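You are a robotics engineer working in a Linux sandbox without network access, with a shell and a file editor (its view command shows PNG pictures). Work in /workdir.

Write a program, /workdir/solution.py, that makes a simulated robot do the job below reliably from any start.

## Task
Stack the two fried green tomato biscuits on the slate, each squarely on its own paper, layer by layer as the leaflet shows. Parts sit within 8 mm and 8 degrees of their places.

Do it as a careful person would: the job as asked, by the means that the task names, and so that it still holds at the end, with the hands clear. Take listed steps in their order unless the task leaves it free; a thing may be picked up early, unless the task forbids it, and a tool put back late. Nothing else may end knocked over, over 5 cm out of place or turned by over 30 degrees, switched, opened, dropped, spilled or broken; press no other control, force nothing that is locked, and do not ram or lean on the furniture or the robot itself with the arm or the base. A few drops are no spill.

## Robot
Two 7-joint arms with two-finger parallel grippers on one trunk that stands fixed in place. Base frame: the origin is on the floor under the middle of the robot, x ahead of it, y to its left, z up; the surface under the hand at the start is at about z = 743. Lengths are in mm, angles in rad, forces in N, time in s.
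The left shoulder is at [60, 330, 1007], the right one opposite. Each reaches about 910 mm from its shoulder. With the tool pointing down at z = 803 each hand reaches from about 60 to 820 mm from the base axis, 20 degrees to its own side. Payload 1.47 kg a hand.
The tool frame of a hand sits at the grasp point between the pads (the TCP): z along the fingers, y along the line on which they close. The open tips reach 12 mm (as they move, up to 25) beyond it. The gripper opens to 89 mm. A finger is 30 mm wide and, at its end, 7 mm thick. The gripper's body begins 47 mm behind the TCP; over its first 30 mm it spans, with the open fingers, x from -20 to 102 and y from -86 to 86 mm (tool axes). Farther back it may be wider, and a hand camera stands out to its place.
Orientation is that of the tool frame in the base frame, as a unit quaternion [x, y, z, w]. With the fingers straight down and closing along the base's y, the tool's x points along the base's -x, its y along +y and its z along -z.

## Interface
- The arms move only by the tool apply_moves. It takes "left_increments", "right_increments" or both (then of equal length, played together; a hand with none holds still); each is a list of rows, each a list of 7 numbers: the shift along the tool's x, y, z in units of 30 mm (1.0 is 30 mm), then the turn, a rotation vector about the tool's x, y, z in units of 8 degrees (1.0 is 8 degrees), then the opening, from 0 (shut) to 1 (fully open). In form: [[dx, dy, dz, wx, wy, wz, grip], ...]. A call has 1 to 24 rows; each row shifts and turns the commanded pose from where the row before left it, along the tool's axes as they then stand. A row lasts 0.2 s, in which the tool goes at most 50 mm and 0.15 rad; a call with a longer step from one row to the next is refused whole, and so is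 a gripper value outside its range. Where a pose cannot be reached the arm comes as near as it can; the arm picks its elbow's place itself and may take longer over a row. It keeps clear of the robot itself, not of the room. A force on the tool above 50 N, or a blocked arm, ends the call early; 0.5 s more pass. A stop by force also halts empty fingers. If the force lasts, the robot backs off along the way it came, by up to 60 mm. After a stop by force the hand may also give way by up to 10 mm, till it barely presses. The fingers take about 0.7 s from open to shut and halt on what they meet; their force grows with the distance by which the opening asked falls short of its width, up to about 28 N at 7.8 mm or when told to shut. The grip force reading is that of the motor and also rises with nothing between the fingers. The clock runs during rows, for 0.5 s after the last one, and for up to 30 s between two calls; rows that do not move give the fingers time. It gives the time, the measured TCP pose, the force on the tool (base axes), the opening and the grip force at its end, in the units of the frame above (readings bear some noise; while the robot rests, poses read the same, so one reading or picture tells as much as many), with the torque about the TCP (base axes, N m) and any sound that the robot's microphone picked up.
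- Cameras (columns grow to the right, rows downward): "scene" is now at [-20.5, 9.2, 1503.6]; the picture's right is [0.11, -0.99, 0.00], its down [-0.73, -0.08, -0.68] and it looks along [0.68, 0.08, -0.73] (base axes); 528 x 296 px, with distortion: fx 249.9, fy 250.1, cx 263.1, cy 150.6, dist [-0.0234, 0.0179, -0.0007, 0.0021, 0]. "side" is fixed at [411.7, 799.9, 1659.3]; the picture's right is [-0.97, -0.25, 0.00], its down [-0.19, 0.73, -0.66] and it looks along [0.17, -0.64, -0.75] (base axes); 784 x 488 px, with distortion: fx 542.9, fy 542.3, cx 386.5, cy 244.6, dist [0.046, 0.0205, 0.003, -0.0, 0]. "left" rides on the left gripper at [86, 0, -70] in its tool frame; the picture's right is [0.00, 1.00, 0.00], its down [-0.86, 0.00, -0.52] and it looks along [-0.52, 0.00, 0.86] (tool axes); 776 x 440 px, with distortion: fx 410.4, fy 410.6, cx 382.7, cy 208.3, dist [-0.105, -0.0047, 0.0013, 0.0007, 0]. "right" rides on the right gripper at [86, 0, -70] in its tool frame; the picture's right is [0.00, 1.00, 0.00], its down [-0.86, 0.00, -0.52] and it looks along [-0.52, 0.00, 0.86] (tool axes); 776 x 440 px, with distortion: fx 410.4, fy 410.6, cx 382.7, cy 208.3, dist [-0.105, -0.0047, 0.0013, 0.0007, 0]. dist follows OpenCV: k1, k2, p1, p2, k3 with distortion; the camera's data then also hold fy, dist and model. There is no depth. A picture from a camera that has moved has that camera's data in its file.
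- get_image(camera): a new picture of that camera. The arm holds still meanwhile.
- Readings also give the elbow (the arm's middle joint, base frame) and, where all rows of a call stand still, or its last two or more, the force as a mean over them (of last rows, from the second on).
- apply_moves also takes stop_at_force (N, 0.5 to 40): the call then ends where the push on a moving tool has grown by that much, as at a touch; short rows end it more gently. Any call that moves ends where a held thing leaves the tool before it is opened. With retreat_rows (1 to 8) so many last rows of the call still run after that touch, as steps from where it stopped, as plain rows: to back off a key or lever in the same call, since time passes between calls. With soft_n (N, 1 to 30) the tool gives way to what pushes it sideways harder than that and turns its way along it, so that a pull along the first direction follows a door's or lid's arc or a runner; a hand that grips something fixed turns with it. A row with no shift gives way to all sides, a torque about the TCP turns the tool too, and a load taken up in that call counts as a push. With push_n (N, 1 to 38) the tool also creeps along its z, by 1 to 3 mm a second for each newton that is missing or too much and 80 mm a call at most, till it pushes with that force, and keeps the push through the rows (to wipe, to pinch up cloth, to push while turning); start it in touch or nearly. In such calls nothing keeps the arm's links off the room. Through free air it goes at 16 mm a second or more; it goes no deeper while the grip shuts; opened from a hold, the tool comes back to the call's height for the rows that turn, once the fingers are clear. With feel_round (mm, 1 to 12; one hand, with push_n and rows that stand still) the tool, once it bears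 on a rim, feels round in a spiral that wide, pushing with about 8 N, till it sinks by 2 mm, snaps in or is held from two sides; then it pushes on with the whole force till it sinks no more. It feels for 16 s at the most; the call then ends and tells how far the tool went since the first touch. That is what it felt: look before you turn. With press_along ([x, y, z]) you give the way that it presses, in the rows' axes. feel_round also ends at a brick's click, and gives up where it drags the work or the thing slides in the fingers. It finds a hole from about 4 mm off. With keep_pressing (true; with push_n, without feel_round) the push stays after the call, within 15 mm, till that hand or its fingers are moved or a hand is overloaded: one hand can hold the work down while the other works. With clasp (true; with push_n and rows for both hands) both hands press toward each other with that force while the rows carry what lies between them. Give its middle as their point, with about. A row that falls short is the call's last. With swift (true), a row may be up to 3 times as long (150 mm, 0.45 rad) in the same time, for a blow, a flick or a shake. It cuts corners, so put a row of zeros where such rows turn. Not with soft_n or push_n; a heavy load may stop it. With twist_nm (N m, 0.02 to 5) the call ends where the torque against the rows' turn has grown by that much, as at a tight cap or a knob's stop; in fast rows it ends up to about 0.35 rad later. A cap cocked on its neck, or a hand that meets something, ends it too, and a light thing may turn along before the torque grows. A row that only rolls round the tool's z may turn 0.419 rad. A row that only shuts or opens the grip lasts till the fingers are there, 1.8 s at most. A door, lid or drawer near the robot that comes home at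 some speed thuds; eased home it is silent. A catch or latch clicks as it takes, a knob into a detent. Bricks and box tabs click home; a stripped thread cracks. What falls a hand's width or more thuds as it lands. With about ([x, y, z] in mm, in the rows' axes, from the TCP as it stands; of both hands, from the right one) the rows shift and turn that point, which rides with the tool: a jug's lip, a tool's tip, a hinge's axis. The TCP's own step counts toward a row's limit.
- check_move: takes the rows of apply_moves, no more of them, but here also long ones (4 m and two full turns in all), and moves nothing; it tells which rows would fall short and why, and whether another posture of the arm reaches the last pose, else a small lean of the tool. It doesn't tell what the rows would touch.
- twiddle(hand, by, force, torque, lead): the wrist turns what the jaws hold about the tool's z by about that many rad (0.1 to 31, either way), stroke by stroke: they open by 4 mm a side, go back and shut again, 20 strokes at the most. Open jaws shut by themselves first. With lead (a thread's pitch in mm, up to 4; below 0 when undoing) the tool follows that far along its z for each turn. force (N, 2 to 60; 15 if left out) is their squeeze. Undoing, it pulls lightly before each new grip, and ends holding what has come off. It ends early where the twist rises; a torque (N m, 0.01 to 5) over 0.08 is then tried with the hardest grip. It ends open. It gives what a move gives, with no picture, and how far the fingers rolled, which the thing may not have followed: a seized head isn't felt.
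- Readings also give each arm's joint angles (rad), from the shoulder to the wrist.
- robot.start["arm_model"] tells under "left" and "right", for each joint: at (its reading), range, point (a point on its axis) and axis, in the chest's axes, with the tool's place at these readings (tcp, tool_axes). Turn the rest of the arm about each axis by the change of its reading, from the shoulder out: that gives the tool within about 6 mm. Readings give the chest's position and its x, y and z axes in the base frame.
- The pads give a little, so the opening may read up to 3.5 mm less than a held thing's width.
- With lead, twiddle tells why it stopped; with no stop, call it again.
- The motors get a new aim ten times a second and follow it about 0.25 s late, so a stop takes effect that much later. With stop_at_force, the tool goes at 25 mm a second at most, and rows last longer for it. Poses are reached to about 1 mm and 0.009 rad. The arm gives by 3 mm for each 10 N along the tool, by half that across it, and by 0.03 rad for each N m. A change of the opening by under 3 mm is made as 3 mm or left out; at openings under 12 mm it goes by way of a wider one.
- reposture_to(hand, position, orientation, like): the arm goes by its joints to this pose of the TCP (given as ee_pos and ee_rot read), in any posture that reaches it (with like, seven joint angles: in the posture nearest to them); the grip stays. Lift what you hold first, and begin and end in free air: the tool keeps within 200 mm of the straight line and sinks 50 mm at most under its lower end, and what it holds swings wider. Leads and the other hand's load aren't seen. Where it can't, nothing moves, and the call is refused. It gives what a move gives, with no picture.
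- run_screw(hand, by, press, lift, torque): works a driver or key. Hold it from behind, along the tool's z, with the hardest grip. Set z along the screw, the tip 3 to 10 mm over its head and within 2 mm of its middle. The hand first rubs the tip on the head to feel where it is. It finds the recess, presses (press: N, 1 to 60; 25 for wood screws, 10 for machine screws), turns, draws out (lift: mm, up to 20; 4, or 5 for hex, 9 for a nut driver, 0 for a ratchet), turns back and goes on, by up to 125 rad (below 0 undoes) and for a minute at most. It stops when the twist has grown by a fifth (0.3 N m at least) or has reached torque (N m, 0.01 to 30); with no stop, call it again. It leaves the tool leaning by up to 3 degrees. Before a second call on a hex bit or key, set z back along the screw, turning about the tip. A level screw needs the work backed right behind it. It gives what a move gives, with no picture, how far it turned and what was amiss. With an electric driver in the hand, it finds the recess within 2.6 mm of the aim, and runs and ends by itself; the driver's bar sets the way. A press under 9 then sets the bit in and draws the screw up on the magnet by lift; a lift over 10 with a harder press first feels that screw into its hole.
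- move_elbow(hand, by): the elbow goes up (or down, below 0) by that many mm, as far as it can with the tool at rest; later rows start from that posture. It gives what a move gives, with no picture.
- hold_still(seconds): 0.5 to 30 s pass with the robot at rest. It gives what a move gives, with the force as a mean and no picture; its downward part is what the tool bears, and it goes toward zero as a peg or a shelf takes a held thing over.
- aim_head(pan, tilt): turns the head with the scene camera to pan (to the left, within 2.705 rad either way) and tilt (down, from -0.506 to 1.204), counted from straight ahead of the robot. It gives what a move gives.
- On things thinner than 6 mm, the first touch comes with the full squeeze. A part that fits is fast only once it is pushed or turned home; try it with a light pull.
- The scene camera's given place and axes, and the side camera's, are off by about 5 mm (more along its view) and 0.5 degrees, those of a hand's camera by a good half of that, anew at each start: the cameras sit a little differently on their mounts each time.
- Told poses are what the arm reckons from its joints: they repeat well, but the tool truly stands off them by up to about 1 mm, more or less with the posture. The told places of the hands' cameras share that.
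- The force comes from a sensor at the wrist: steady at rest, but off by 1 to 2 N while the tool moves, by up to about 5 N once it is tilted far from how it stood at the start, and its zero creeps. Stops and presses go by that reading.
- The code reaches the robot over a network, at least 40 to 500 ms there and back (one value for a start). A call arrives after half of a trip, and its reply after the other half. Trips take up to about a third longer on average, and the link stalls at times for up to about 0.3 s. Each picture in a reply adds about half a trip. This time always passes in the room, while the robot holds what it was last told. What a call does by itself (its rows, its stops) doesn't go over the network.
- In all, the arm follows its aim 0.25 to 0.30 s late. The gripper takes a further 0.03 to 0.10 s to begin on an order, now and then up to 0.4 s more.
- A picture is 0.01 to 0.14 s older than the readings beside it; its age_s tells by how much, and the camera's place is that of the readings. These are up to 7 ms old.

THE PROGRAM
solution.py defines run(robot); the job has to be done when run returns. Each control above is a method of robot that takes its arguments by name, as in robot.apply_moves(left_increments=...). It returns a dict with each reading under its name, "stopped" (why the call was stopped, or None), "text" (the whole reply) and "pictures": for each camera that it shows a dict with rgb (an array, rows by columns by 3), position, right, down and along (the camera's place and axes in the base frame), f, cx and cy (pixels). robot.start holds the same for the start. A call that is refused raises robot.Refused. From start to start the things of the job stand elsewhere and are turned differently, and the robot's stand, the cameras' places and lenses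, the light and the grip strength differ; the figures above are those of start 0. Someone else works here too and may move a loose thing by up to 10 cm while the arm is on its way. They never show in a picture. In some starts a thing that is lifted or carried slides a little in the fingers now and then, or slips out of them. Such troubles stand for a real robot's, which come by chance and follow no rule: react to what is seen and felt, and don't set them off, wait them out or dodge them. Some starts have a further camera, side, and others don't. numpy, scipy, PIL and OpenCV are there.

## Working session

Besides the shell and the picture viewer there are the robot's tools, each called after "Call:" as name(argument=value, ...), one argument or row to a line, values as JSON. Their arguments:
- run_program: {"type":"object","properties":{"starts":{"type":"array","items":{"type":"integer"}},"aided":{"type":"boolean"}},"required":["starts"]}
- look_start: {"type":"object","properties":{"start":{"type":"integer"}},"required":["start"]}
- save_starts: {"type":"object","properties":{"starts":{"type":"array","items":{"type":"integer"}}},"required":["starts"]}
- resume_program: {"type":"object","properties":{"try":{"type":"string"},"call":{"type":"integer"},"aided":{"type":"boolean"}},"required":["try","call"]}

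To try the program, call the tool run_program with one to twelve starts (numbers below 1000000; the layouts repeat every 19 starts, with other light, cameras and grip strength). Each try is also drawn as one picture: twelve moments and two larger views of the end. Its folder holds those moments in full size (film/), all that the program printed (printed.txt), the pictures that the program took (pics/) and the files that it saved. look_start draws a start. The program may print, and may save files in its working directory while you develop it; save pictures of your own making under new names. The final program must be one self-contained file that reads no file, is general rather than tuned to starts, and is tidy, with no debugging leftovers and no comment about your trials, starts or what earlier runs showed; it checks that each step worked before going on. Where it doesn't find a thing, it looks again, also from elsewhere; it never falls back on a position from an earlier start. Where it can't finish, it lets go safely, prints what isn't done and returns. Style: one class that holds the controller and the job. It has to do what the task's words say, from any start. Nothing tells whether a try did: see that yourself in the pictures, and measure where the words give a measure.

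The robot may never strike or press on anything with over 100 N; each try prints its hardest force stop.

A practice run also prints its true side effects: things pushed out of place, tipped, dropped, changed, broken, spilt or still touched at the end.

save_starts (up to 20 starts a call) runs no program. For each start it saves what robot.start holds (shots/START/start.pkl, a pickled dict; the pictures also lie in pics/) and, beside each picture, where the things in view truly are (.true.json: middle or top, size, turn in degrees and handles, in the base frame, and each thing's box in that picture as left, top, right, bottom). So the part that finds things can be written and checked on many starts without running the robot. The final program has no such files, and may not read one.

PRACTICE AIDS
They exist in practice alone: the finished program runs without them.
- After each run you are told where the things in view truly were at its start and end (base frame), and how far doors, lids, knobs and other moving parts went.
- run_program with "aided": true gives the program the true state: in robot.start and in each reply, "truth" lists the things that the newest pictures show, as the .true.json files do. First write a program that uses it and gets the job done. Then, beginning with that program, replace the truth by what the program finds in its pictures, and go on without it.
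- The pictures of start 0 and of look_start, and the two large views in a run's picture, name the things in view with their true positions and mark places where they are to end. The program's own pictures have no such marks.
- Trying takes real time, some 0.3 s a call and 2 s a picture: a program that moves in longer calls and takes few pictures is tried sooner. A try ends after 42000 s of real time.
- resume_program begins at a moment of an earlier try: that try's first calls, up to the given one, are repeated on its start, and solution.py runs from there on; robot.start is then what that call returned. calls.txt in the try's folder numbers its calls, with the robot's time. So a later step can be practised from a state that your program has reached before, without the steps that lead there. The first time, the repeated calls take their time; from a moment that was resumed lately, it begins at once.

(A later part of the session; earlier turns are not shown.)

```bash
cd /workdir && sed -n 481,960p dev/main.py
```

```text
                    self.travel(shift + [x, SIDE[hand] * y, 1010], attitude(0))
                    self.observe()
                    if found():
                        return
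        raise RuntimeError("something that is needed can't be seen on the table")

    def look_at(self, spot):
        heading = self.heading_to(spot)
        distance = min(apart(spot, SHOULDER[self.hand]) - CAMERA_AHEAD, REACH - 50)
        position = SHOULDER[self.hand] + distance * direction(heading)
        self.travel(at_height(position, max(spot[2], self.table + 15) + 140), attitude(heading))
        self.observe()

    def observe(self):
        """Takes a picture and brings all that it shows up to date."""
        self.take_view()
        self.view.shows_held = self.held is not None and self.track_held()
        parts = self.detect_parts()
        for part in parts + self.top_layers():
            self.hide_disc(part.top, part.top[2] - self.table - PAN.floor)
        self.view.shows_slate = self.update_slate()
        self.update_pans()
        self.loose = [old for old in self.loose if not self.in_plain_sight(old.top)
                      and not any(self.same_part(old, new) for new in parts)]
        self.loose += [part for part in parts if not self.note_layer(part)]

    @staticmethod
    def same_part(a, b):
        return apart(a.top, b.top) < 30 and (a.kind == b.kind or abs(a.top[2] - b.top[2]) < 7)

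    def note_layer(self, part):
        """Tells whether the part is a layer of a stack, rather than its twin lying on it, and notes
        how far it is off its place."""
        has_twin = sum(kind == part.kind for kind, _ in LEAFLET) > 1
        for paper, layers in self.stacks.items():
            if part.kind in layers:
                top = self.place_on(paper, layers.index(part.kind) + 1)
                too_high = part.top[2] > top[2] + 0.7 * PARTS[part.kind].height
                if self.offset(part.top, top) < 20 and not (has_twin and too_high):
                    self.view.layers.setdefault(paper, (part.kind, self.offset(part.top, top)))
                    return True
        return False

    def offset(self, point, top):
        """How far the line of sight through the point misses top."""
        return apart(self.on_sight_line(point, top[2]), top)

    def see_again(self, wanted, within):
        """This loose part as the last picture shows it, or None if it isn't there."""
        for part in self.loose:
            if (part.kind == wanted.kind and part.view is self.view
                    and apart(part.top, wanted.top) < within):
                return part
        return None

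    def track_held(self):
        """Finds the held part between the fingers and notes how it sits there now. Unless the
        fingers feel it, it has to show its colours as well as its outline."""
        kind, shape = self.held.kind, PARTS[self.held.kind]
        expected = self.position() + self.turn().apply(self.held.top)
        for guess in [expected] + [expected + shift for shift in 7 * circle(6)]:
            top, support, _ = self.fit_disc(kind, guess)
            if support < 0.75 or abs(top[2] - expected[2]) > 9 or apart(top, expected) > 16:
                continue
            if self.held.felt or self.classify(top, 0.85 * shape.outline[0], kind == "egg") == kind:
                if abs(top[2] - expected[2]) < 4:
                    top = self.on_sight_line(top, expected[2])
                self.held.top = self.turn().inv().apply(top - self.position())
                self.hide_disc(top, shape.height)
                return True
        return False

    def update_slate(self):
        slate = self.slate and self.fit_board(SLATE, self.slate.top, self.slate.yaw)
        slate = slate or next(iter(self.search_boards(SLATE, 0.6)), None)
        if slate is None:
            return False
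        if self.slate is None:
            self.table = slate.top[2] - SLATE.height
        slate.top[2] = self.table + SLATE.height
        self.slate = slate
        return True

    def update_pans(self):
        self.pans = [self.fit_board(PAN, pan.top, pan.yaw) or pan for pan in self.pans]
        for pan in self.search_boards(PAN, 0.45):
            self.pans = [old for old in self.pans if apart(old.top, pan.top) > 190] + [pan]

    def in_plain_sight(self, top):
        steep = apart(top, self.view.eye) < 0.6 * (self.view.eye[2] - top[2])
        return steep and self.sample((top + 30 * circle(16))[None])[1].all()

    # ---- Finding the parts in a picture

    def detect_parts(self):
        parts = []
        for middle, radius in self.find_circles():
            is_yolk = self.view.eye[2] - (self.view.eye[2] - middle[2]) * 22 / radius < self.table
            kind = self.classify(middle, radius, is_yolk)
            if kind is None:
                continue
            size, under, _ = PARTS[kind].outline
            guess = self.view.eye + (middle - self.view.eye) * size / radius + under * UP
            top, support, share = self.fit_disc(kind, guess)
            foot = top[2] - PARTS[kind].height - self.table
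            if (support > 0.7 and share > 0.7 and -0.08 * (self.view.eye[2] - top[2]) < foot < 90
                    and all(apart(top, other.top) > 20 for other in parts)):
                top = self.on_sight_line(top, top[2] - min(foot, 0))
                parts.append(Record(kind=kind, top=top, view=self.view))
        return parts

    def find_circles(self):
        """Middles and radii of round edges in a plan view, the clearest first."""
        z = self.table + 16
        distance = self.view.eye[2] - z
        zoom = distance / max(distance - 70, 115)
        step = 1.25
        grid, rgb, seen = self.plan_view(z, 0.85 * distance + 30, step)
        colour = cv2.GaussianBlur(opponent(rgb), (0, 0), 0.8)
        gx, gy = (cv2.Scharr(colour, -1, dx, 1 - dx) / 32 for dx in (1, 0))
        weight = ndimage.minimum_filter(seen, 3) / ((gx * gx + gy * gy).sum(-1) + 0.015 ** 2)
        cos2, sin2 = (gx * gx - gy * gy).sum(-1) * weight, (2 * gx * gy).sum(-1) * weight
        circles = []
        for smallest, largest, needed in ((11, 13, 0.86), (23, 30, 0.55)):  # yolks, whole parts
            radii = np.arange(smallest, largest * zoom + step, step)
            span = int(radii[-1] / step) + 3
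            x, y = np.meshgrid(*[np.arange(-span, span + 1) * step] * 2)
            scores = []
            for radius in radii:
                ring = np.exp(-0.5 * (np.hypot(x, y) - radius) ** 2)
                ring = ring / ring.sum() * np.exp(2j * np.arctan2(y, x))
                scores.append(cv2.filter2D(cos2, -1, ring.real) + cv2.filter2D(sin2, -1, ring.imag))
            best = np.max(scores, 0)
            peaks = ((best > needed) & (best == ndimage.maximum_filter(best, 25))
                     & (apart(grid, self.view.eye) < 0.85 * distance))
            circles += zip(best[peaks], grid[peaks], radii[np.argmax(scores, 0)[peaks]])
        return [entry[1:] for entry in sorted(circles, key=lambda entry: -entry[0])]

    def classify(self, middle, radius, is_yolk):
        """The kind of part that fills this circle, by its colours, or None. Where these are
        washed out, it is the kind that was last known to lie there."""
        radii = np.linspace(0.1, 0.85, 16) * radius * (2.2 if is_yolk else 1)
        rgb, seen = self.sample(middle + radii[:, None, None] * circle(90))
        if seen.mean() < 0.95:
            return None
        hues, colourful, values = np.moveaxis(cv2.cvtColor(rgb / 255, cv2.COLOR_RGB2HSV), -1, 0)
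        hues = (hues + 120) % 360 - 120
        hue, colour, value = (np.median(layer[9:]) for layer in (hues, colourful, values))
        hues[values < 0.6 * value] = hue
        if is_yolk:
            ringed = np.percentile(colourful[9:], 85) < 0.22 < np.median(colourful[:4]) - colour
            return "egg" if ringed and 25 < np.median(hues[:4]) < 70 else None
        if colour < 0.15 and np.mean((colourful > 0.35) & (hues > 25)) > 0.05:  # an egg's white
            return None
        if np.mean(rgb[..., 1] > 245) > 0.2 or (value > 0.9 and colour < 0.15):
            look = "white" if colour < 0.2 else "yellow" if hue > 30 else "pink"
            for part in self.loose + self.top_layers():
                if PARTS[part.kind].bleached == look and self.offset(middle, part.top) < 20:
                    return part.kind
        if colour < 0.32 and value > 0.35 and 28 < hue < 90:
            return "bottom"
        if colour < 0.15 or not -10 < hue < 70:
            return None
        if hue < 26:
            limit = 16 if value > 0.88 else 10 * (colour + value) - 1
            return "ripe tomato" if hue < limit else "sausage"
        if np.percentile(hues[9:], 96) > hue + 14:
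            return "green tomato"
        flecks = -np.sort((hues - ndimage.median_filter(hues, (5, 7)))[4:], None)[:5].mean()
        return "cheese" if flecks > 4.6 else "top"

    def fit_disc(self, kind, top):
        """Fits a part's outline near top. Gives the fitted top, the share of the visible outline
        that lies on an edge, and the share of the outline that is visible."""
        radius, upper, lower = PARTS[kind].outline
        middle, normals = top - upper * UP, circle(90)
        jacobian = np.c_[normals[:, :2], np.ones(len(normals))]
        for reach in (6, 4):
            rim = self.silhouette(middle + radius * normals, normals, lower - upper)
            offsets, rgb, seen = self.profiles(rim, normals, reach)
            aside = 2.5 * (offsets[1] - offsets[0]) * np.cross(UP, normals)
            before, after = (opponent(self.profiles(rim + side * aside, normals, reach)[1])
                             for side in (-1, 1))
            across = np.linalg.norm(slope((before + opponent(rgb) + after) / 3), axis=-1)
            along = np.linalg.norm(ndimage.gaussian_filter1d(after - before, 2.0, axis=1), axis=-1)
            strength = across * (along < 0.6 * across) / 0.03
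            change, found, visible = self.snap(offsets, strength, seen, jacobian)
            sight = middle + [*change[:2], 0] - self.view.eye
            middle = self.view.eye + sight * radius / (radius + change[2])
        return middle + upper * UP, found.sum() / max(visible.sum(), 30), visible.mean()

    # ---- Finding the slate and the pans in a picture

    def search_boards(self, model, needed):
        """The slates or pans in the picture, found by a template in all turns, the best first."""
        z, step = self.table + model.height, 4.0
        if self.view.eye[2] - z < 200:
            return []
        grid, rgb, seen = self.plan_view(z, self.view.eye[2] - z, step)
        body = saturation(rgb) < 0.3
        if model is SLATE:
            body &= rgb.max(-1) < 0.7 * np.median(rgb.max(-1)[seen])
        tint = 1.0 * (rgb[..., 2] > 1.25 * rgb[..., 0]) - (rgb[..., 0] > 1.5 * rgb[..., 1])
        maps = [(layer * seen).astype(np.float32) for layer in (2.0 * body - 1, tint * ~body)]
        x, y = np.meshgrid(*[np.arange(-48, 49) * step] * 2)
        yaws = np.radians(np.arange(0, 360 if model is SLATE else 180, 3.0))
        scores = []
        for yaw in yaws:
            u, v = x * np.cos(yaw) + y * np.sin(yaw), y * np.cos(yaw) - x * np.sin(yaw)
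            outside = np.maximum(abs(u) - model.half[0], abs(v) - model.half[1])
            templates = [np.clip(-outside / step, -1, 1) * (abs(outside) < 16)]
            if model is SLATE:
                papers = np.maximum(abs(abs(u) - SLATE.papers["blue"]), abs(v)) < SLATE.paper_half
                templates.append(0.25 * np.sign(u) * papers)
            scores.append(sum(cv2.filter2D(layer, -1, template, borderType=cv2.BORDER_CONSTANT)
                              for layer, template in zip(maps, templates))
                          / abs(templates[0]).sum())
        best, best_yaw = np.max(scores, 0), yaws[np.argmax(scores, 0)]
        peaks = np.argwhere((best > needed) & (best == ndimage.maximum_filter(best, 61)))
        boards = [self.fit_board(model, grid[row, column], best_yaw[row, column])
                  for row, column in sorted(peaks, key=lambda peak: -best[tuple(peak)])]
        return [board for board in boards if board]

    def fit_board(self, model, top, yaw):
        """The slate or pan near this pose, fitted to its edges, or None if they aren't there."""
        if model is SLATE:
            points, normals = self.rectangle(model.half, 5)
            depth = np.full(len(points), model.height - 1)
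            square, outward = self.rectangle([model.paper_half] * 2, 3)
            for along in model.papers.values():
                points, normals = np.r_[points, square + [along, 0, 0]], np.r_[normals, -outward]
                depth = np.r_[depth, np.zeros(len(square))]
        else:
            (points, normals), depth = self.rectangle(model.half, 20), 0
        for reach in (9, 5, 3):
            arms, facing = turned(points, yaw), turned(normals, yaw)
            edge = self.silhouette(top + arms, facing, depth)
            offsets, rgb, seen = self.profiles(edge, facing, reach)
            sight = edge - self.view.eye
            jacobian = np.c_[facing[:, :2], -(sight * facing).sum(1) / sight[:, 2],
                             np.cross(arms, facing)[:, 2] / 100]
            light = rgb.max(-1) + 10
            rise = light / light.mean(1, keepdims=True) if model is SLATE else 2 * saturation(rgb)
            change, found, visible = self.snap(offsets, slope(rise) / 0.15, seen, jacobian)
            top, yaw = top + change[:3], yaw + change[3] / 100
        ends = normals[:, 0] != 0
        if all(found[pair].sum() > 0.75 * max(visible[pair].sum(), 20) for pair in (ends, ~ends)):
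            return Record(top=top, yaw=yaw)
        return None

    @staticmethod
    def rectangle(half, corner):
        """Points along a rectangle's sides, short of its corners, and their outward normals."""
        points, normals = [], []
        for axis, side in product((0, 1), (-1, 1)):
            extent = half[1 - axis] - corner
            for along in np.arange(-extent, extent + 0.1, 4):
                normals.append(side * np.eye(3)[axis])
                points.append(normals[-1] * half[axis] + along * np.eye(3)[1 - axis])
        return np.array(points), np.array(normals)

    @staticmethod
    def snap(offsets, strength, seen, jacobian):
        """Moves a model onto the nearest edges (strength over 1) in its profiles. Gives the change
        of its parameters, and which of its points lie on an edge and which are visible."""
        seen = ndimage.minimum_filter1d(seen, 5, axis=1)
        peaks = seen & (strength > 1) & (strength == ndimage.maximum_filter1d(strength, 3, axis=1))
        merit = peaks * np.sqrt(np.clip(strength, 0, 9))
        change = np.zeros(jacobian.shape[1])
        for width in (4.0, 3.0, 2.0, 1.5, 1.0, 1.0):
            miss = offsets - (jacobian @ change)[:, None]
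            weight = merit * np.exp(-0.5 * (miss / width) ** 2)
            weighted = jacobian.T * weight.max(1)
            change = np.linalg.solve(weighted @ jacobian + 0.3 * np.eye(len(change)),
                                     weighted @ offsets[weight.argmax(1)])
        visible = seen[np.arange(len(seen)), abs(miss).argmin(1)]
        found = visible & (peaks & (abs(miss) < 1.2)).any(1)
        return np.clip(change, offsets[0], offsets[-1]), found, visible

    # ---- The hand's camera

    def calibrate_camera(self):
        """Finds the camera's place on its mount from the fingers, and its colour cast."""
        pictures, told = [], []
        for x, y in ((520, 350), (640, 250), (500, 230), (480, 400)):
            self.move([x, SIDE[self.hand] * y, 1000], attitude(0), wait=1)
            pictures.append(self.photograph())
            told.append(self.turn().inv().apply(pictures[-1]["position"] - self.position()))
        # The fingers are what is dark in every picture.
        light = np.max([cv2.GaussianBlur(p["rgb"], (3, 3), 0).max(2) for p in pictures], 0)
        dark = ndimage.binary_opening(light < (np.percentile(light, 5) + np.median(light)) / 2)
        labels = ndimage.label(dark)[0]
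        focal, middle, dist = self.lens(pictures[0])
        fingers = []
        for label in np.argsort(-np.bincount(labels.ravel())[1:])[:2] + 1:
            rays = (np.argwhere(labels == label)[:, None, ::-1] - middle) / focal
            fingers.append(cv2.undistortPoints(rays, np.eye(3), dist)[:, 0])
        left, right = sorted(fingers, key=lambda rays: rays[:, 0].mean())
        inner = np.array([left[:, 0].max(), right[:, 0].min()])
        upper = (left[:, 1].min() + right[:, 1].min()) / 2
        front, back = FINGER_CORNERS @ CAMERA_AXES.T
        depth = self.reading[f"{self.hand}_finger_gap"] / np.ptp(inner)
        along = back[2] - depth
        mount = np.array([-inner.mean() * depth, front[1] - upper * (front[2] - along), along])
        shift = mount @ CAMERA_AXES - np.mean(told, 0)
        pixels = np.concatenate([p["rgb"][::4, ::4].reshape(-1, 3) for p in pictures]).astype(float)
        grey = pixels[(saturation(pixels) < 0.22) & (abs(pixels.max(1) - 160) < 85)]
        self.cameras[self.hand] = Record(shift=shift * (np.linalg.norm(shift) < 20),
                                         gain=np.median(grey[:, 1:2] / grey, 0))

    def photograph(self):
        return self.robot.get_image(camera=self.hand)["pictures"][self.hand]

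    @staticmethod
    def lens(picture):
        return (np.array([picture["f"], picture.get("fy", picture["f"])]),
                np.array([picture["cx"], picture["cy"]]) - 0.5,
                np.array(picture.get("dist", np.zeros(5)), float))

    def take_view(self):
        """A new picture, with its corrected camera and a mask of what the fingers leave clear."""
        picture = self.photograph()
        camera, rgb = self.cameras[self.hand], picture["rgb"]
        balanced = np.minimum(rgb * camera.gain, 255).astype(np.float32)
        self.view = Record(
            rgb=np.where(rgb < 250, balanced, balanced.max(-1, keepdims=True)),
            clear=np.ones(rgb.shape[:2], np.uint8), layers={}, lens=self.lens(picture),
            eye=picture["position"] + self.turn().apply(camera.shift),
            axes=np.array([picture[axis] for axis in ("right", "down", "along")]))
        for side, (thick, near, far) in product((-1, 1), ((9, 1, 40), (22, 38, 62))):
            box = [(x, side * (self.gap / 2 + y), fingertip(self.gap) - back)
                   for x, y, back in product((-15, 15), (0, thick), (near, far))]
            self.hide(self.position() + self.turn().apply(box))

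    def hide(self, points):
        hull = cv2.convexHull(self.project(points).round().astype(np.int32))
        cv2.fillConvexPoly(self.view.clear, hull, 0)

    def hide_disc(self, top, depth):
        rim = top + 29 * circle(20)
        self.hide(np.r_[rim, rim - depth * UP])

    def project(self, points):
        focal, middle, (k1, k2, p1, p2, k3) = self.view.lens
        local = (points - self.view.eye) @ self.view.axes.T
        x, y = np.moveaxis(local[..., :2] / np.maximum(local[..., 2:], 1), -1, 0)
        r2 = np.minimum(x * x + y * y, 2.0)
        gain = 1 + r2 * (k1 + r2 * (k2 + r2 * k3))
        bent = np.stack([x * gain + 2 * p1 * x * y + p2 * (r2 + 2 * x * x),
                         y * gain + 2 * p2 * x * y + p1 * (r2 + 2 * y * y)], -1)
        return (bent * focal + middle).astype(np.float32)

    def sample(self, points):
        """The picture's colours at a grid of points, and whether each point is in clear view."""
        pixels = self.project(points)
        rgb = cv2.remap(self.view.rgb, pixels, None, cv2.INTER_LINEAR, None, cv2.BORDER_REPLICATE)
        return rgb, cv2.remap(self.view.clear, pixels, None, cv2.INTER_NEAREST) > 0

    def plan_view(self, z, half, step):
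        x, y = np.meshgrid(*[np.arange(-half, half, step)] * 2)
        grid = at_height(self.view.eye, z) + np.stack([x, y, 0 * x], -1)
        return (grid, *self.sample(grid))

    def profiles(self, points, normals, reach):
        """Samples across an outline, half a pixel apart."""
        step = max(self.view.eye[2] - points[:, 2].mean(), 80) / self.view.lens[0][0] / 2
        offsets = np.arange(-reach, reach, step)
        return (offsets, *self.sample(points[:, None] + normals[:, None] * offsets[:, None]))

    def silhouette(self, points, normals, depth):
        """Where a wall faces the camera, the outline is its lower edge instead of its upper."""
        facing = ((self.view.eye - points) * normals).sum(-1) > 0
        return points - np.outer(facing * depth, UP)

    def on_sight_line(self, point, z):
        eye = self.view.eye
        return eye + (point - eye) * (z - eye[2]) / (point[2] - eye[2])

    # ---- Moving

    def position(self):
        return np.array(self.reading[f"{self.hand}_ee_pos"], float)

    def turn(self):
        return Rotation.from_quat(self.reading[f"{self.hand}_ee_rot"])

    def grip_force(self, readings):
        forces = [self.reading[f"{self.hand}_gripper_force"]]
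        while len(forces) < readings:
            self.reading = self.robot.hold_still(seconds=0.5)
            forces.append(self.reading[f"{self.hand}_gripper_force"])
        return np.mean(forces)

    def heading_to(self, spot):
        x, y, _ = spot - SHOULDER[self.hand]
        return np.arctan2(y, x)

    @staticmethod
    def reaches(hand, spot):
        return apart(spot, SHOULDER[hand]) < REACH

    def unfold(self):
        """Turns the wrist round, so that the camera is on the far side of the fingers."""
        for x, y, z in ((520, 350, 1000), (560, 450, 1030), (480, 250, 1000)):
            try:
                self.reading = self.robot.reposture_to(
                    hand=self.hand, position=[x, SIDE[self.hand] * y, z],
                    orientation=attitude(0).as_quat().tolist(), like=[0, -0.4, 0, 2.5, 0, 0.5, 0])
            except self.robot.Refused:
                continue
            if not self.reading["stopped"]:
                return
        raise RuntimeError(f"the {self.hand} arm can't take its working posture")

    def hands(self):
        """Both hands, the one at work first."""
        return sorted(SIDE, key=lambda hand: hand != self.hand)

    def use(self, hand):
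        if hand != self.hand:
            self.park()
            self.hand = hand

    def park(self):
        self.travel(np.array([480, SIDE[self.hand] * 400, 1000]), attitude(0))

    def travel(self, position, turn):
        """Moves the empty hand, rising clear of the stacks first."""
        if self.position()[2] < self.table + 130:
            self.move(at_height(self.position(), self.table + 140))
        self.move(position, turn, gap=OPEN)

    def settle(self, position, turn):
        """Moves to a pose close by and corrects what is left of the error, above all in height."""
        for _ in range(3):
            if abs(position[2] - self.position()[2]) < 0.7 and apart(position, self.position()) < 2:
                break
            if not self.move(position, turn, step=3, touch=position[2] < self.position()[2]):
                return False
        return True

    def move(self, position=None, turn=None, gap=None, step=45, wait=0, touch=False):
        """Moves in a straight line, up to a touch if asked, and tells whether it got there."""
        start, start_turn = self.position(), self.turn()
        shift = np.zeros(3) if position is None else position - start
        twist = np.zeros(3) if turn is None else (start_turn.inv() * turn).as_rotvec()
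        self.gap = self.gap if gap is None else gap
        count = int(max(np.linalg.norm(shift) / step, np.linalg.norm(twist) / 0.13)) + 1
        shares = np.minimum(np.arange(1, count + wait + 1) / count, 1)
        rows = self.rows([(start + share * shift, start_turn * Rotation.from_rotvec(share * twist))
                          for share in shares])
        options = {"stop_at_force": TOUCH} if touch else {}
        for first in range(0, len(rows), 24):
            options[f"{self.hand}_increments"] = rows[first:first + 24]
            self.reading = self.robot.apply_moves(**options)
            if self.reading["stopped"]:
                return False
        return np.linalg.norm(start + shift - self.position()) < 4

    def can_pass(self, poses):
        reply = self.robot.check_move(**{f"{self.hand}_increments": self.rows(poses)})
        return "fall short" not in reply["text"]

    def rows(self, poses):
        """The increments that lead from the present pose through these poses."""
        starts = [(self.position(), self.turn())] + poses
        return [np.r_[turn.inv().apply(goal - start) / 30,
                      (turn.inv() * goal_turn).as_rotvec(degrees=True) / 8,
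                      self.gap / OPEN].tolist()
                for (start, turn), (goal, goal_turn) in zip(starts, poses)]


def run(robot):
    BiscuitStacker(robot).run()
```

```bash
cd /workdir && cat dev/hook.py; cat dev/rep.py; ls; ls tries | tail -20
```

```text
# ======== development logging only
import json as _json, time as _time, traceback as _tb
_SLIP=0; _MAX=5
_f=open('out.txt','w')
def _log(*a): print(*a,file=_f,flush=True)
np.set_printoptions(precision=1,suppress=True,linewidth=200)
_N={'biscuit bottom':'bottom','biscuit top':'top','egg round':'egg','sausage patty':'sausage','fried green tomato':'green tomato','ripe tomato round':'ripe tomato','pimento cheese round':'cheese'}
_seen=set()
class _Robot:
    def __init__(s,r): s.r=r; s.start=r.start; s.Refused=r.Refused; s.n=0; s.truth=r.start.get('truth'); s.last=r.start; s.log=[]; s.slips=0; s.rng=np.random.default_rng(int(sum(r.start['left_ee_pos'])*10)+int(r.start['pictures']['scene']['rgb'].sum())%1000)
    def __getattr__(s,name):
        def call(**k):
            if s.n>1500: raise SystemError('dev: too many calls')
            j=s.job; key=j.hand+'_increments'
            if _SLIP and name=='apply_moves' and j.held and len(k[key])>3 and 'stop_at_force' not in k and s.slips<_MAX and (len(k[key])==4 and s.rng.random()<.4*(sum(map(len,j.stacks.values()))>3) if _SLIP>1 else s.rng.random()<_SLIP*len(k[key])*(.3+.25*sum(map(len,j.stacks.values()))))*(np.hypot(*j.turn().apply(k[key][0][:3])[:2])>.2):
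                i=int(s.rng.integers(0,len(k[key])-2)); s.slips+=1; _log('!! INJECT',s.n+1,j.held.kind,i,len(k[key]))
                for q in (i,i+1): k[key][q][6]+=5/89
            o=getattr(s.r,name)(**k); s.n+=1; s.truth=o.get('truth') or s.truth
            if name=='get_image':
                s.log.append((s.n,k['camera'],s.truth,{a:(v.tolist() if hasattr(v,'tolist') else v) for a,v in s.last.items() if '_ee_' in a or 'gap' in a}))
            elif name=='check_move':
                if 'fall short' in o['text']: _log('   check',s.n,o['text'][:150])
            else:
                s.last=o; h=s.job.hand
                _log('     .',s.n,name[:5],h[0],o['time_s'],np.array(o[h+'_ee_pos']),'F',np.array(o[h+'_wrist_force']),'g',round(s.job.gap,1),o[h+'_finger_gap'],o[h+'_gripper_force'],(o['stopped'] or '')[:90],[o[a] for a in o if 'sound' in a] or '')
            return o
        return call
def _fmt(x):
    if isinstance(x,Record): return '{'+' '.join(f'{k}={_fmt(v)}' for k,v in vars(x).items() if k!='view')+'}'
    if isinstance(x,float): return f'{x:.2f}'
    if isinstance(x,Rotation) or callable(x): return ''
    return str(x)
class _Job(BiscuitStacker):
    def observe(s):
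        super().observe(); T=s.robot.truth or []
        def err(kind,p):
            c=[np.array([*t['centre'][:2],t['foot_top_z'][1]]) for t in T if _N.get(t['name'],t['name'])==kind or kind in t['name'][-5:]]
            return p-min(c,key=lambda q:np.linalg.norm(p-q)) if c else p
        new=[p for p in s.loose if p.view is s.view]
        _log('  obs',s.robot.n,'slate',err('slate',s.slate.top) if s.view.shows_slate else None,'pans',[err('pan',p.top) for p in s.pans],'held',s.held and (s.view.shows_held,err(s.held.kind,s.held_foot()+PARTS[s.held.kind].height*UP)),'tops',{k:(v[0],round(float(v[1]),1)) for k,v in s.view.layers.items()},'new',[(p.kind,err(p.kind,p.top)) for p in new],'n',len(s.loose))
        if T:
            for t in T:
                key=(t['name'],*t['centre'])
                if t['name'] in _N and t.get('tilt',0)>7 and key not in _seen and not s.held: _seen.add(key); _log('!! tilted',s.robot.n,t['name'],t['centre'],t['tilt'],'held' if s.held else '')
            for p in new:
                if np.hypot(*err(p.kind,p.top)[:2])>14: _log('!! false part',s.robot.n,p.kind,p.top)
            for p in s.pans:
                e=err('pan',p.top)
                if 10<np.hypot(*e[:2])<300: _log('!! pan off',s.robot.n,e)
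for _m in 'lay find pick_up plan_grip lower_around squeeze approach_stack put_down set_aside check_stack carry calibrate_camera'.split():
    def _w(name):
        def f(s,*a,**k):
            if name in('lay','set_aside'): _log('##' if name=='lay' else '!!',name,s.robot.n,*map(_fmt,a))
            o=getattr(BiscuitStacker,name)(s,*a,**k)
            extra={'lower_around':lambda:s.height_error[s.hand],'calibrate_camera':lambda:Record(s=s.cameras[s.hand].shift,g=100*s.cameras[s.hand].gain),'squeeze':lambda:(round(float(PARTS[a[0]].width-s.gap),1),s.reading[s.hand+'_gripper_force'])}.get(name,lambda:'')()
            if name!='lay' and not(name=='carry' and o): _log('!!' if o is not None and not o else ' ',name,s.robot.n,*map(_fmt,a),'->',_fmt(o),_fmt(extra))
            return o
        return f
    setattr(_Job,_m,_w(_m))
def run(robot):
    r=_Robot(robot); j=r.job=_Job(r); t=_time.process_time()
    try: j.run()
    except Exception: _log(_tb.format_exc()); print(_tb.format_exc()[-600:])
    _json.dump(r.log,open('log.json','w'))
    _log('END',r.n,'calls',len(r.log),'pics',r.last['time_s'],'s cpu',round(_time.process_time()-t),'table',j.table,'surveys',j.surveys)
import sys,glob,re
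for d in sorted(glob.glob('/workdir/runs/%s_*'%sys.argv[1])):
    L=open(d+'/out.txt').read().replace('array','').splitlines()
    sq=[re.search(r'\((.*),',l).group(1) for l in L if l.startswith('  squeeze')]
    he=[l.split()[-1] for l in L if l.startswith('  lower_around')]
    print(d[14:],L[-1][4:50],'surveys',L[-1].split()[-1],'checks',sum(l.startswith('   check') for l in L),'| sq',*sq,'| dz',min(map(float,he),default=0),max(map(float,he),default=0))
    k=0
    for i,l in enumerate(L):
        if k>=int((sys.argv+[8])[2]): break
        if l.startswith('!!') or 'left the tool' in l or ('[' in l[-60:] and l.startswith('     .') and l.rstrip().endswith("']")) or 'Error' in l or 'blocked' in l: k+=1; print('    ',l.strip()[:150])
dev
m_scene0.png
m_scene1.png
m_side0.png
m_side1.png
mont.py
out.txt
pics
runs
shots
solution.py
start0
tr.py
v.pngls: cannot access 'tries': No such file or directory
```

```bash
cd /workdir && cat dev/main.py dev/hook.py > solution.py && grep -n "^_SLIP" solution.py
```

```text
959:_SLIP=0; _MAX=5
```

Call:
run_program(
  starts=[34,35,36,37,38,39,40,41],
  aided=true,
)

```text
start 34: the program ran to its end; ended at 654 s after 405 calls; force stops 0; side effects: none; picture: runs/025_start34/film.png
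truly, at the start (base frame, mm): serving slate middle [636.0, -16.0, 738.0], turned 12.0 degrees; biscuit bottom middle [514.0, 259.0, 739.0], turned -43.0 degrees; sausage patty middle [621.0, -351.0, 743.0], turned -87.0 degrees; fried green tomato middle [616.0, -266.0, 743.0], turned -87.0 degrees; pimento cheese round middle [776.0, -256.0, 742.0], turned -87.0 degrees; biscuit top middle [764.0, 248.0, 746.0], turned -87.0 degrees; biscuit bottom middle [608.0, 153.0, 743.0], turned -87.0 degrees; fried green tomato middle [781.0, -342.0, 743.0], turned -87.0 degrees; ripe tomato round middle [698.0, -304.0, 742.0], turned -87.0 degrees; egg round middle [686.0, 201.0, 742.0], turned -87.0 degrees; biscuit top middle [768.0, 162.0, 746.0], turned -87.0 degrees; fillings pan middle [698.0, -304.0, 739.0], turned -87.0 degrees; bread pan middle [686.0, 201.0, 739.0], turned -87.0 degrees
truly, at the end (base frame, mm): serving slate middle [636.0, -16.0, 738.0], turned 12.0 degrees; biscuit bottom middle [694.0, -4.0, 750.0], turned -69.0 degrees; sausage patty middle [580.0, -28.0, 763.0], turned -54.0 degrees; fried green tomato middle [693.0, -4.0, 764.0], turned -66.0 degrees; pimento cheese round middle [580.0, -29.0, 789.0], turned -62.0 degrees; biscuit top middle [694.0, -5.0, 804.0], turned -108.0 degrees; biscuit bottom middle [581.0, -28.0, 750.0], turned -104.0 degrees; fried green tomato middle [580.0, -29.0, 777.0], turned -55.0 degrees; ripe tomato round middle [694.0, -4.0, 776.0], turned -61.0 degrees; egg round middle [693.0, -4.0, 788.0], turned -104.0 degrees; biscuit top middle [581.0, -28.0, 805.0], turned -108.0 degrees; fillings pan middle [698.0, -304.0, 739.0], turned -87.0 degrees; bread pan middle [686.0, 201.0, 739.0], turned -87.0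 degrees; checked towel middle [694.0, -659.0, 754.0], its own corners [[666.0, -653.0, 733.0], [785.0, -599.0, 733.0], [800.0, -688.0, 733.0], [557.0, -768.0, 733.0]], 23% lying open
Both biscuits are stacked.

start 35: the program ran to its end; ended at 558 s after 456 calls; force stops 0; side effects: none; picture: runs/025_start35/film.png
truly, at the start (base frame, mm): serving slate middle [590.0, 17.0, 746.0], turned 141.0 degrees; biscuit bottom middle [524.0, 319.0, 752.0], turned -88.0 degrees; sausage patty middle [564.0, -287.0, 751.0], turned -88.0 degrees; fried green tomato middle [561.0, -201.0, 752.0], turned -88.0 degrees; pimento cheese round middle [721.0, -196.0, 750.0], turned -88.0 degrees; biscuit top middle [707.0, 314.0, 755.0], turned -88.0 degrees; biscuit bottom middle [549.0, 223.0, 752.0], turned -88.0 degrees; fried green tomato middle [724.0, -282.0, 752.0], turned -88.0 degrees; ripe tomato round middle [643.0, -241.0, 750.0], turned -88.0 degrees; egg round middle [628.0, 269.0, 751.0], turned -88.0 degrees; biscuit top middle [709.0, 228.0, 755.0], turned -88.0 degrees; bread pan middle [628.0, 269.0, 747.0], turned -88.0 degrees; fillings pan middle [643.0, -241.0, 747.0], turned -88.0 degrees
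truly, at the end (base frame, mm): serving slate middle [590.0, 17.0, 746.0], turned 141.0 degrees; biscuit bottom middle [546.0, 54.0, 759.0], turned -86.0 degrees; sausage patty middle [635.0, -19.0, 772.0], turned -65.0 degrees; fried green tomato middle [545.0, 54.0, 773.0], turned -63.0 degrees; pimento cheese round middle [635.0, -18.0, 798.0], turned -71.0 degrees; biscuit top middle [546.0, 53.0, 813.0], turned -116.0 degrees; biscuit bottom middle [635.0, -19.0, 759.0], turned -89.0 degrees; fried green tomato middle [635.0, -18.0, 786.0], turned -64.0 degrees; ripe tomato round middle [545.0, 55.0, 785.0], turned -60.0 degrees; egg round middle [545.0, 53.0, 797.0], turned -112.0 degrees; biscuit top middle [636.0, -20.0, 814.0], turned -110.0 degrees; bread pan middle [628.0, 269.0, 747.0], turned -88.0 degrees; checked towel middle [616.0, -591.0, 763.0], its own corners [[587.0, -584.0, 742.0], [708.0, -533.0, 742.0], [721.0, -622.0, 742.0], [476.0, -696.0, 742.0]], 23% lying open; fillings pan middle [643.0, -241.0, 747.0], turned -88.0 degrees
Both biscuits are stacked.

start 36: the program ran to its end; ended at 569 s after 415 calls; force stops 0; side effects: none; picture: runs/025_start36/film.png
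truly, at the start (base frame, mm): serving slate middle [639.0, -59.0, 755.0], turned 170.0 degrees; biscuit bottom middle [599.0, 298.0, 760.0], turned -94.0 degrees; sausage patty middle [557.0, -296.0, 760.0], turned -94.0 degrees; fried green tomato middle [563.0, -210.0, 760.0], turned -94.0 degrees; pimento cheese round middle [723.0, -222.0, 759.0], turned -94.0 degrees; biscuit top middle [758.0, 287.0, 763.0], turned -94.0 degrees; biscuit bottom middle [593.0, 213.0, 760.0], turned -94.0 degrees; fried green tomato middle [716.0, -307.0, 760.0], turned -94.0 degrees; ripe tomato round middle [640.0, -259.0, 759.0], turned -94.0 degrees; egg round middle [676.0, 250.0, 759.0], turned -94.0 degrees; biscuit top middle [752.0, 201.0, 763.0], turned -94.0 degrees; fillings pan middle [640.0, -259.0, 756.0], turned -94.0 degrees
truly, at the end (base frame, mm): serving slate middle [639.0, -59.0, 755.0], turned 170.0 degrees; biscuit bottom middle [582.0, -50.0, 767.0], turned -127.0 degrees; sausage patty middle [696.0, -69.0, 780.0], turned -76.0 degrees; fried green tomato middle [582.0, -49.0, 781.0], turned -79.0 degrees; pimento cheese round middle [696.0, -69.0, 806.0], turned -81.0 degrees; biscuit top middle [583.0, -50.0, 821.0], turned -127.0 degrees; biscuit bottom middle [696.0, -69.0, 767.0], turned -70.0 degrees; fried green tomato middle [695.0, -69.0, 794.0], turned -74.0 degrees; ripe tomato round middle [583.0, -49.0, 793.0], turned -73.0 degrees; egg round middle [582.0, -50.0, 805.0], turned -123.0 degrees; biscuit top middle [697.0, -70.0, 822.0], turned -116.0 degrees; checked towel middle [578.0, -605.0, 771.0], its own corners [[551.0, -595.0, 750.0], [676.0, -555.0, 750.0], [680.0, -646.0, 750.0], [429.0, -695.0, 750.0]], 23% lying open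; fillings pan middle [640.0, -259.0, 756.0], turned -94.0 degrees; bread pan middle [676.0, 250.0, 756.0], turned -94.0 degrees
Both biscuits are stacked.

start 37: the program ran to its end; ended at 570 s after 398 calls; force stops 0; side effects: none; picture: runs/025_start37/film.png
truly, at the start (base frame, mm): serving slate middle [620.0, -27.0, 754.0], turned -9.0 degrees; biscuit bottom middle [559.0, 292.0, 760.0], turned -86.0 degrees; sausage patty middle [570.0, -301.0, 759.0], turned -83.0 degrees; fried green tomato middle [560.0, -216.0, 760.0], turned -83.0 degrees; pimento cheese round middle [719.0, -197.0, 758.0], turned -83.0 degrees; biscuit top middle [719.0, 303.0, 763.0], turned -86.0 degrees; biscuit bottom middle [566.0, 206.0, 760.0], turned -86.0 degrees; fried green tomato middle [729.0, -283.0, 760.0], turned -83.0 degrees; ripe tomato round middle [645.0, -249.0, 758.0], turned -83.0 degrees; egg round middle [642.0, 255.0, 759.0], turned -86.0 degrees; biscuit top middle [725.0, 218.0, 763.0], turned -86.0 degrees; fillings pan middle [645.0, -249.0, 755.0], turned -83.0 degrees
truly, at the end (base frame, mm): serving slate middle [620.0, -27.0, 754.0], turned -9.0 degrees; biscuit bottom middle [677.0, -37.0, 766.0], turned -112.0 degrees; sausage patty middle [564.0, -19.0, 780.0], turned -54.0 degrees; fried green tomato middle [677.0, -36.0, 780.0], turned -71.0 degrees; pimento cheese round middle [563.0, -19.0, 806.0], turned -63.0 degrees; biscuit top middle [678.0, -37.0, 820.0], turned -114.0 degrees; biscuit bottom middle [564.0, -19.0, 766.0], turned -107.0 degrees; fried green tomato middle [564.0, -18.0, 793.0], turned -55.0 degrees; ripe tomato round middle [679.0, -37.0, 793.0], turned -66.0 degrees; egg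 round middle [678.0, -37.0, 804.0], turned -109.0 degrees; biscuit top middle [563.0, -18.0, 821.0], turned -112.0 degrees; bread pan middle [642.0, 255.0, 755.0], turned -86.0 degrees; fillings pan middle [645.0, -249.0, 755.0], turned -83.0 degrees; checked towel middle [669.0, -605.0, 771.0], its own corners [[640.0, -599.0, 749.0], [758.0, -542.0, 749.0], [775.0, -631.0, 749.0], [534.0, -716.0, 750.0]], 23% lying open
Both biscuits are stacked.

start 38: the program ran to its end; ended at 569 s after 426 calls; force stops 0; side effects: none; picture: runs/025_start38/film.png
truly, at the start (base frame, mm): serving slate middle [638.0, 94.0, 740.0], turned 134.0 degrees; biscuit bottom middle [593.0, 489.0, 741.0], turned 146.0 degrees; sausage patty middle [547.0, -189.0, 745.0], turned -100.0 degrees; fried green tomato middle [561.0, -104.0, 745.0], turned -100.0 degrees; pimento cheese round middle [719.0, -130.0, 744.0], turned -100.0 degrees; biscuit top middle [789.0, 366.0, 748.0], turned -95.0 degrees; biscuit bottom middle [621.0, 296.0, 745.0], turned -95.0 degrees; fried green tomato middle [705.0, -215.0, 745.0], turned -100.0 degrees; ripe tomato round middle [633.0, -160.0, 744.0], turned -100.0 degrees; egg round middle [705.0, 331.0, 744.0], turned -95.0 degrees; biscuit top middle [781.0, 280.0, 748.0], turned -95.0 degrees; bread pan middle [705.0, 331.0, 741.0], turned -95.0 degrees; fillings pan middle [633.0, -160.0, 741.0], turned -100.0 degrees
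truly, at the end (base frame, mm): serving slate middle [638.0, 94.0, 740.0], turned 134.0 degrees; biscuit bottom middle [598.0, 136.0, 752.0], turned 91.0 degrees; sausage patty middle [679.0, 52.0, 766.0], turned -85.0 degrees; fried green tomato middle [599.0, 135.0, 766.0], turned -83.0 degrees; pimento cheese round middle [678.0, 53.0, 792.0], turned -85.0 degrees; biscuit top middle [598.0, 136.0, 806.0], turned -119.0 degrees; biscuit bottom middle [679.0, 51.0, 752.0], turned -116.0 degrees; fried green tomato middle [679.0, 52.0, 779.0], turned -78.0 degrees; ripe tomato round middle [598.0, 136.0, 779.0], turned -75.0 degrees; egg round middle [599.0, 135.0, 790.0], turned -115.0 degrees; biscuit top middle [679.0, 53.0, 807.0], turned -116.0 degrees; checked towel middle [586.0, -521.0, 757.0], its own corners [[559.0, -511.0, 735.0], [685.0, -474.0, 735.0], [687.0, -565.0, 735.0], [435.0, -608.0, 736.0]], 23% lying open; bread pan middle [705.0, 331.0, 741.0], turned -95.0 degrees; fillings pan middle [633.0, -160.0, 741.0], turned -100.0 degrees
Both biscuits are stacked.

start 39: the program ran to its end; ended at 529 s after 410 calls; force stops 0; side effects: none; picture: runs/025_start39/film.png
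truly, at the start (base frame, mm): serving slate middle [634.0, -96.0, 747.0], turned -106.0 degrees; biscuit bottom middle [534.0, 220.0, 752.0], turned -104.0 degrees; sausage patty middle [515.0, -399.0, 752.0], turned -91.0 degrees; fried green tomato middle [517.0, -313.0, 752.0], turned -91.0 degrees; pimento cheese round middle [677.0, -316.0, 751.0], turned -91.0 degrees; biscuit top middle [718.0, 193.0, 755.0], turned -92.0 degrees; biscuit bottom middle [556.0, 112.0, 752.0], turned -92.0 degrees; fried green tomato middle [675.0, -402.0, 752.0], turned -91.0 degrees; ripe tomato round middle [596.0, -357.0, 751.0], turned -91.0 degrees; egg round middle [637.0, 153.0, 751.0], turned -92.0 degrees; biscuit top middle [715.0, 107.0, 755.0], turned -92.0 degrees; fillings pan middle [596.0, -357.0, 748.0], turned -91.0 degrees; checked towel middle [573.0, -705.0, 764.0], its own corners [[545.0, -696.0, 742.0], [669.0, -652.0, 742.0], [676.0, -742.0, 742.0], [427.0, -801.0, 743.0]], 23% lying open
truly, at the end (base frame, mm): serving slate middle [634.0, -96.0, 747.0], turned -106.0 degrees; biscuit bottom middle [618.0, -152.0, 759.0], turned -102.0 degrees; sausage patty middle [649.0, -40.0, 773.0], turned -56.0 degrees; fried green tomato middle [618.0, -151.0, 773.0], turned -75.0 degrees; pimento cheese round middle [650.0, -40.0, 799.0], turned -66.0 degrees; biscuit top middle [619.0, -152.0, 813.0], turned -121.0 degrees; biscuit bottom middle [651.0, -41.0, 759.0], turned -100.0 degrees; fried green tomato middle [650.0, -40.0, 786.0], turned -58.0 degrees; ripe tomato round middle [620.0, -150.0, 786.0], turned -48.0 degrees; egg round middle [619.0, -151.0, 797.0], turned -115.0 degrees; biscuit top middle [651.0, -41.0, 814.0], turned -105.0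 degrees; fillings pan middle [596.0, -357.0, 748.0], turned -91.0 degrees; bread pan middle [637.0, 153.0, 748.0], turned -92.0 degrees; checked towel middle [573.0, -705.0, 764.0], its own corners [[545.0, -696.0, 742.0], [669.0, -652.0, 742.0], [676.0, -742.0, 742.0], [427.0, -801.0, 743.0]], 23% lying open
Both biscuits are stacked.

start 40: the program ran to its end; ended at 519 s after 417 calls; force stops 0; side effects: none; picture: runs/025_start40/film.png
truly, at the start (base frame, mm): serving slate middle [627.0, 54.0, 753.0], turned -3.0 degrees; biscuit bottom middle [591.0, 380.0, 758.0], turned 179.0 degrees; sausage patty middle [566.0, -195.0, 758.0], turned -93.0 degrees; fried green tomato middle [571.0, -110.0, 758.0], turned -93.0 degrees; pimento cheese round middle [731.0, -118.0, 757.0], turned -93.0 degrees; biscuit top middle [739.0, 393.0, 761.0], turned -89.0 degrees; biscuit bottom middle [581.0, 303.0, 758.0], turned -89.0 degrees; fried green tomato middle [726.0, -204.0, 758.0], turned -93.0 degrees; ripe tomato round middle [649.0, -157.0, 757.0], turned -93.0 degrees; egg round middle [660.0, 348.0, 757.0], turned -89.0 degrees; biscuit top middle [741.0, 307.0, 761.0], turned -89.0 degrees; fillings pan middle [649.0, -157.0, 754.0], turned -93.0 degrees; bread pan middle [660.0, 348.0, 754.0], turned -89.0 degrees
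truly, at the end (base frame, mm): serving slate middle [627.0, 54.0, 753.0], turned -3.0 degrees; biscuit bottom middle [684.0, 51.0, 765.0], turned 150.0 degrees; sausage patty middle [569.0, 57.0, 779.0], turned -71.0 degrees; fried green tomato middle [684.0, 50.0, 779.0], turned -85.0 degrees; pimento cheese round middle [569.0, 56.0, 805.0], turned -73.0 degrees; biscuit top middle [684.0, 51.0, 819.0], turned -118.0 degrees; biscuit bottom middle [569.0, 57.0, 765.0], turned -114.0 degrees; fried green tomato middle [568.0, 57.0, 792.0], turned -66.0 degrees; ripe tomato round middle [685.0, 51.0, 792.0], turned -78.0 degrees; egg round middle [684.0, 51.0, 803.0], turned -115.0 degrees; biscuit top middle [569.0, 58.0, 820.0], turned -115.0 degrees; checked towel middle [642.0, -512.0, 770.0], its own corners [[613.0, -505.0, 748.0], [734.0, -454.0, 748.0], [746.0, -543.0, 748.0], [501.0, -616.0, 749.0]], 23% lying open; bread pan middle [660.0, 348.0, 754.0], turned -89.0 degrees; fillings pan middle [649.0, -157.0, 754.0], turned -93.0 degrees
Both biscuits are stacked.

start 41: the program ran to its end; ended at 577 s after 425 calls; force stops 0; side effects: none; picture: runs/025_start41/film.png
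truly, at the start (base frame, mm): serving slate middle [665.0, 97.0, 745.0], turned -84.0 degrees; biscuit bottom middle [574.0, 406.0, 751.0], turned 1.0 degrees; sausage patty middle [609.0, -194.0, 750.0], turned -88.0 degrees; fried green tomato middle [606.0, -108.0, 751.0], turned -88.0 degrees; pimento cheese round middle [766.0, -102.0, 749.0], turned -88.0 degrees; biscuit top middle [729.0, 396.0, 754.0], turned -85.0 degrees; biscuit bottom middle [578.0, 296.0, 751.0], turned -85.0 degrees; fried green tomato middle [769.0, -188.0, 751.0], turned -88.0 degrees; ripe tomato round middle [688.0, -148.0, 749.0], turned -88.0 degrees; egg round middle [654.0, 346.0, 750.0], turned -85.0 degrees; biscuit top middle [737.0, 311.0, 754.0], turned -85.0 degrees; fillings pan middle [688.0, -148.0, 746.0], turned -88.0 degrees; bread pan middle [654.0, 346.0, 746.0], turned -85.0 degrees
truly, at the end (base frame, mm): serving slate middle [665.0, 97.0, 745.0], turned -84.0 degrees; biscuit bottom middle [671.0, 39.0, 757.0], turned -93.0 degrees; sausage patty middle [658.0, 155.0, 771.0], turned -63.0 degrees; fried green tomato middle [671.0, 40.0, 771.0], turned -79.0 degrees; pimento cheese round middle [659.0, 154.0, 797.0], turned -66.0 degrees; biscuit top middle [671.0, 40.0, 811.0], turned -116.0 degrees; biscuit bottom middle [660.0, 154.0, 757.0], turned -97.0 degrees; fried green tomato middle [659.0, 155.0, 784.0], turned -60.0 degrees; ripe tomato round middle [672.0, 39.0, 784.0], turned -73.0 degrees; egg round middle [671.0, 40.0, 795.0], turned -112.0 degrees; biscuit top middle [659.0, 155.0, 812.0], turned -99.0 degrees; bread pan middle [654.0, 346.0, 746.0], turned -85.0 degrees; checked towel middle [698.0, -513.0, 762.0], its own corners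 [[669.0, -508.0, 740.0], [786.0, -448.0, 740.0], [805.0, -537.0, 740.0], [565.0, -627.0, 741.0]], 23% lying open; fillings pan middle [688.0, -148.0, 746.0], turned -88.0 degrees
Both biscuits are stacked.
```

```bash
cd /workdir && python dev/rep.py 025 10; ls runs/025_start34
```

```text
025_start34 405 calls 82 pics 653.7 s cpu 36 table 730.812 surveys 2 checks 0 | sq 0.7 0.7 0.7 0.7 0.7 0.7 1.1 0.7 0.7 1.1 | dz -0.15 0.86
025_start35 456 calls 85 pics 557.4 s cpu 36 table 740.996 surveys 2 checks 13 | sq 0.7 1.5 1.5 0.7 0.7 0.7 0.7 0.7 1.5 0.7 | dz -1.16 -0.82
     !! pick_up 29 {kind=bottom top=[549.4 223.6 761.4]} red -> False
025_start36 415 calls 84 pics 568.5 s cpu 36 table 748.235 surveys 1 checks 0 | sq 0.7 0.7 0.7 0.7 1.5 0.7 0.7 0.7 0.7 0.3 | dz -0.26 0.6
     !! pick_up 27 {kind=bottom top=[592.8 212.6 768.6]} red -> False
025_start37 398 calls 81 pics 569.7 s cpu 34 table 747.582 surveys 1 checks 0 | sq 0.7 1.1 0.7 0.7 0.7 0.7 1.5 0.7 0.7 0.7 | dz -0.01 0.49
025_start38 426 calls 87 pics 568.5 s cpu 38 table 734.302 surveys 2 checks 0 | sq 0.7 0.3 1.9 0.7 0.7 0.7 0.7 0.7 0.7 1.1 | dz -0.87 -0.03
025_start39 410 calls 85 pics 528.5 s cpu 37 table 740.554 surveys 3 checks 0 | sq 0.7 1.1 0.7 0.7 0.7 0.7 1.1 0.7 0.7 1.1 | dz -0.68 0.31
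     !! pick_up 177 {kind=ripe tomato top=[ 594.  -358.   756.7]} blue -> False
025_start40 417 calls 87 pics 518.8 s cpu 38 table 746.712 surveys 2 checks 0 | sq 0.7 1.1 0.7 0.7 0.7 0.7 0.3 0.7 0.7 0.7 | dz -0.74 0.12
025_start41 425 calls 86 pics 576.5 s cpu 37 table 737.056 surveys 2 checks 0 | sq 0.7 0.7 0.7 1.5 0.7 1.5 0.7 1.1 0.7 0.7 | dz 0.98 1.72
calls.txt
film
film.png
log.json
out.txt
pics
printed.txt
solution.py
```

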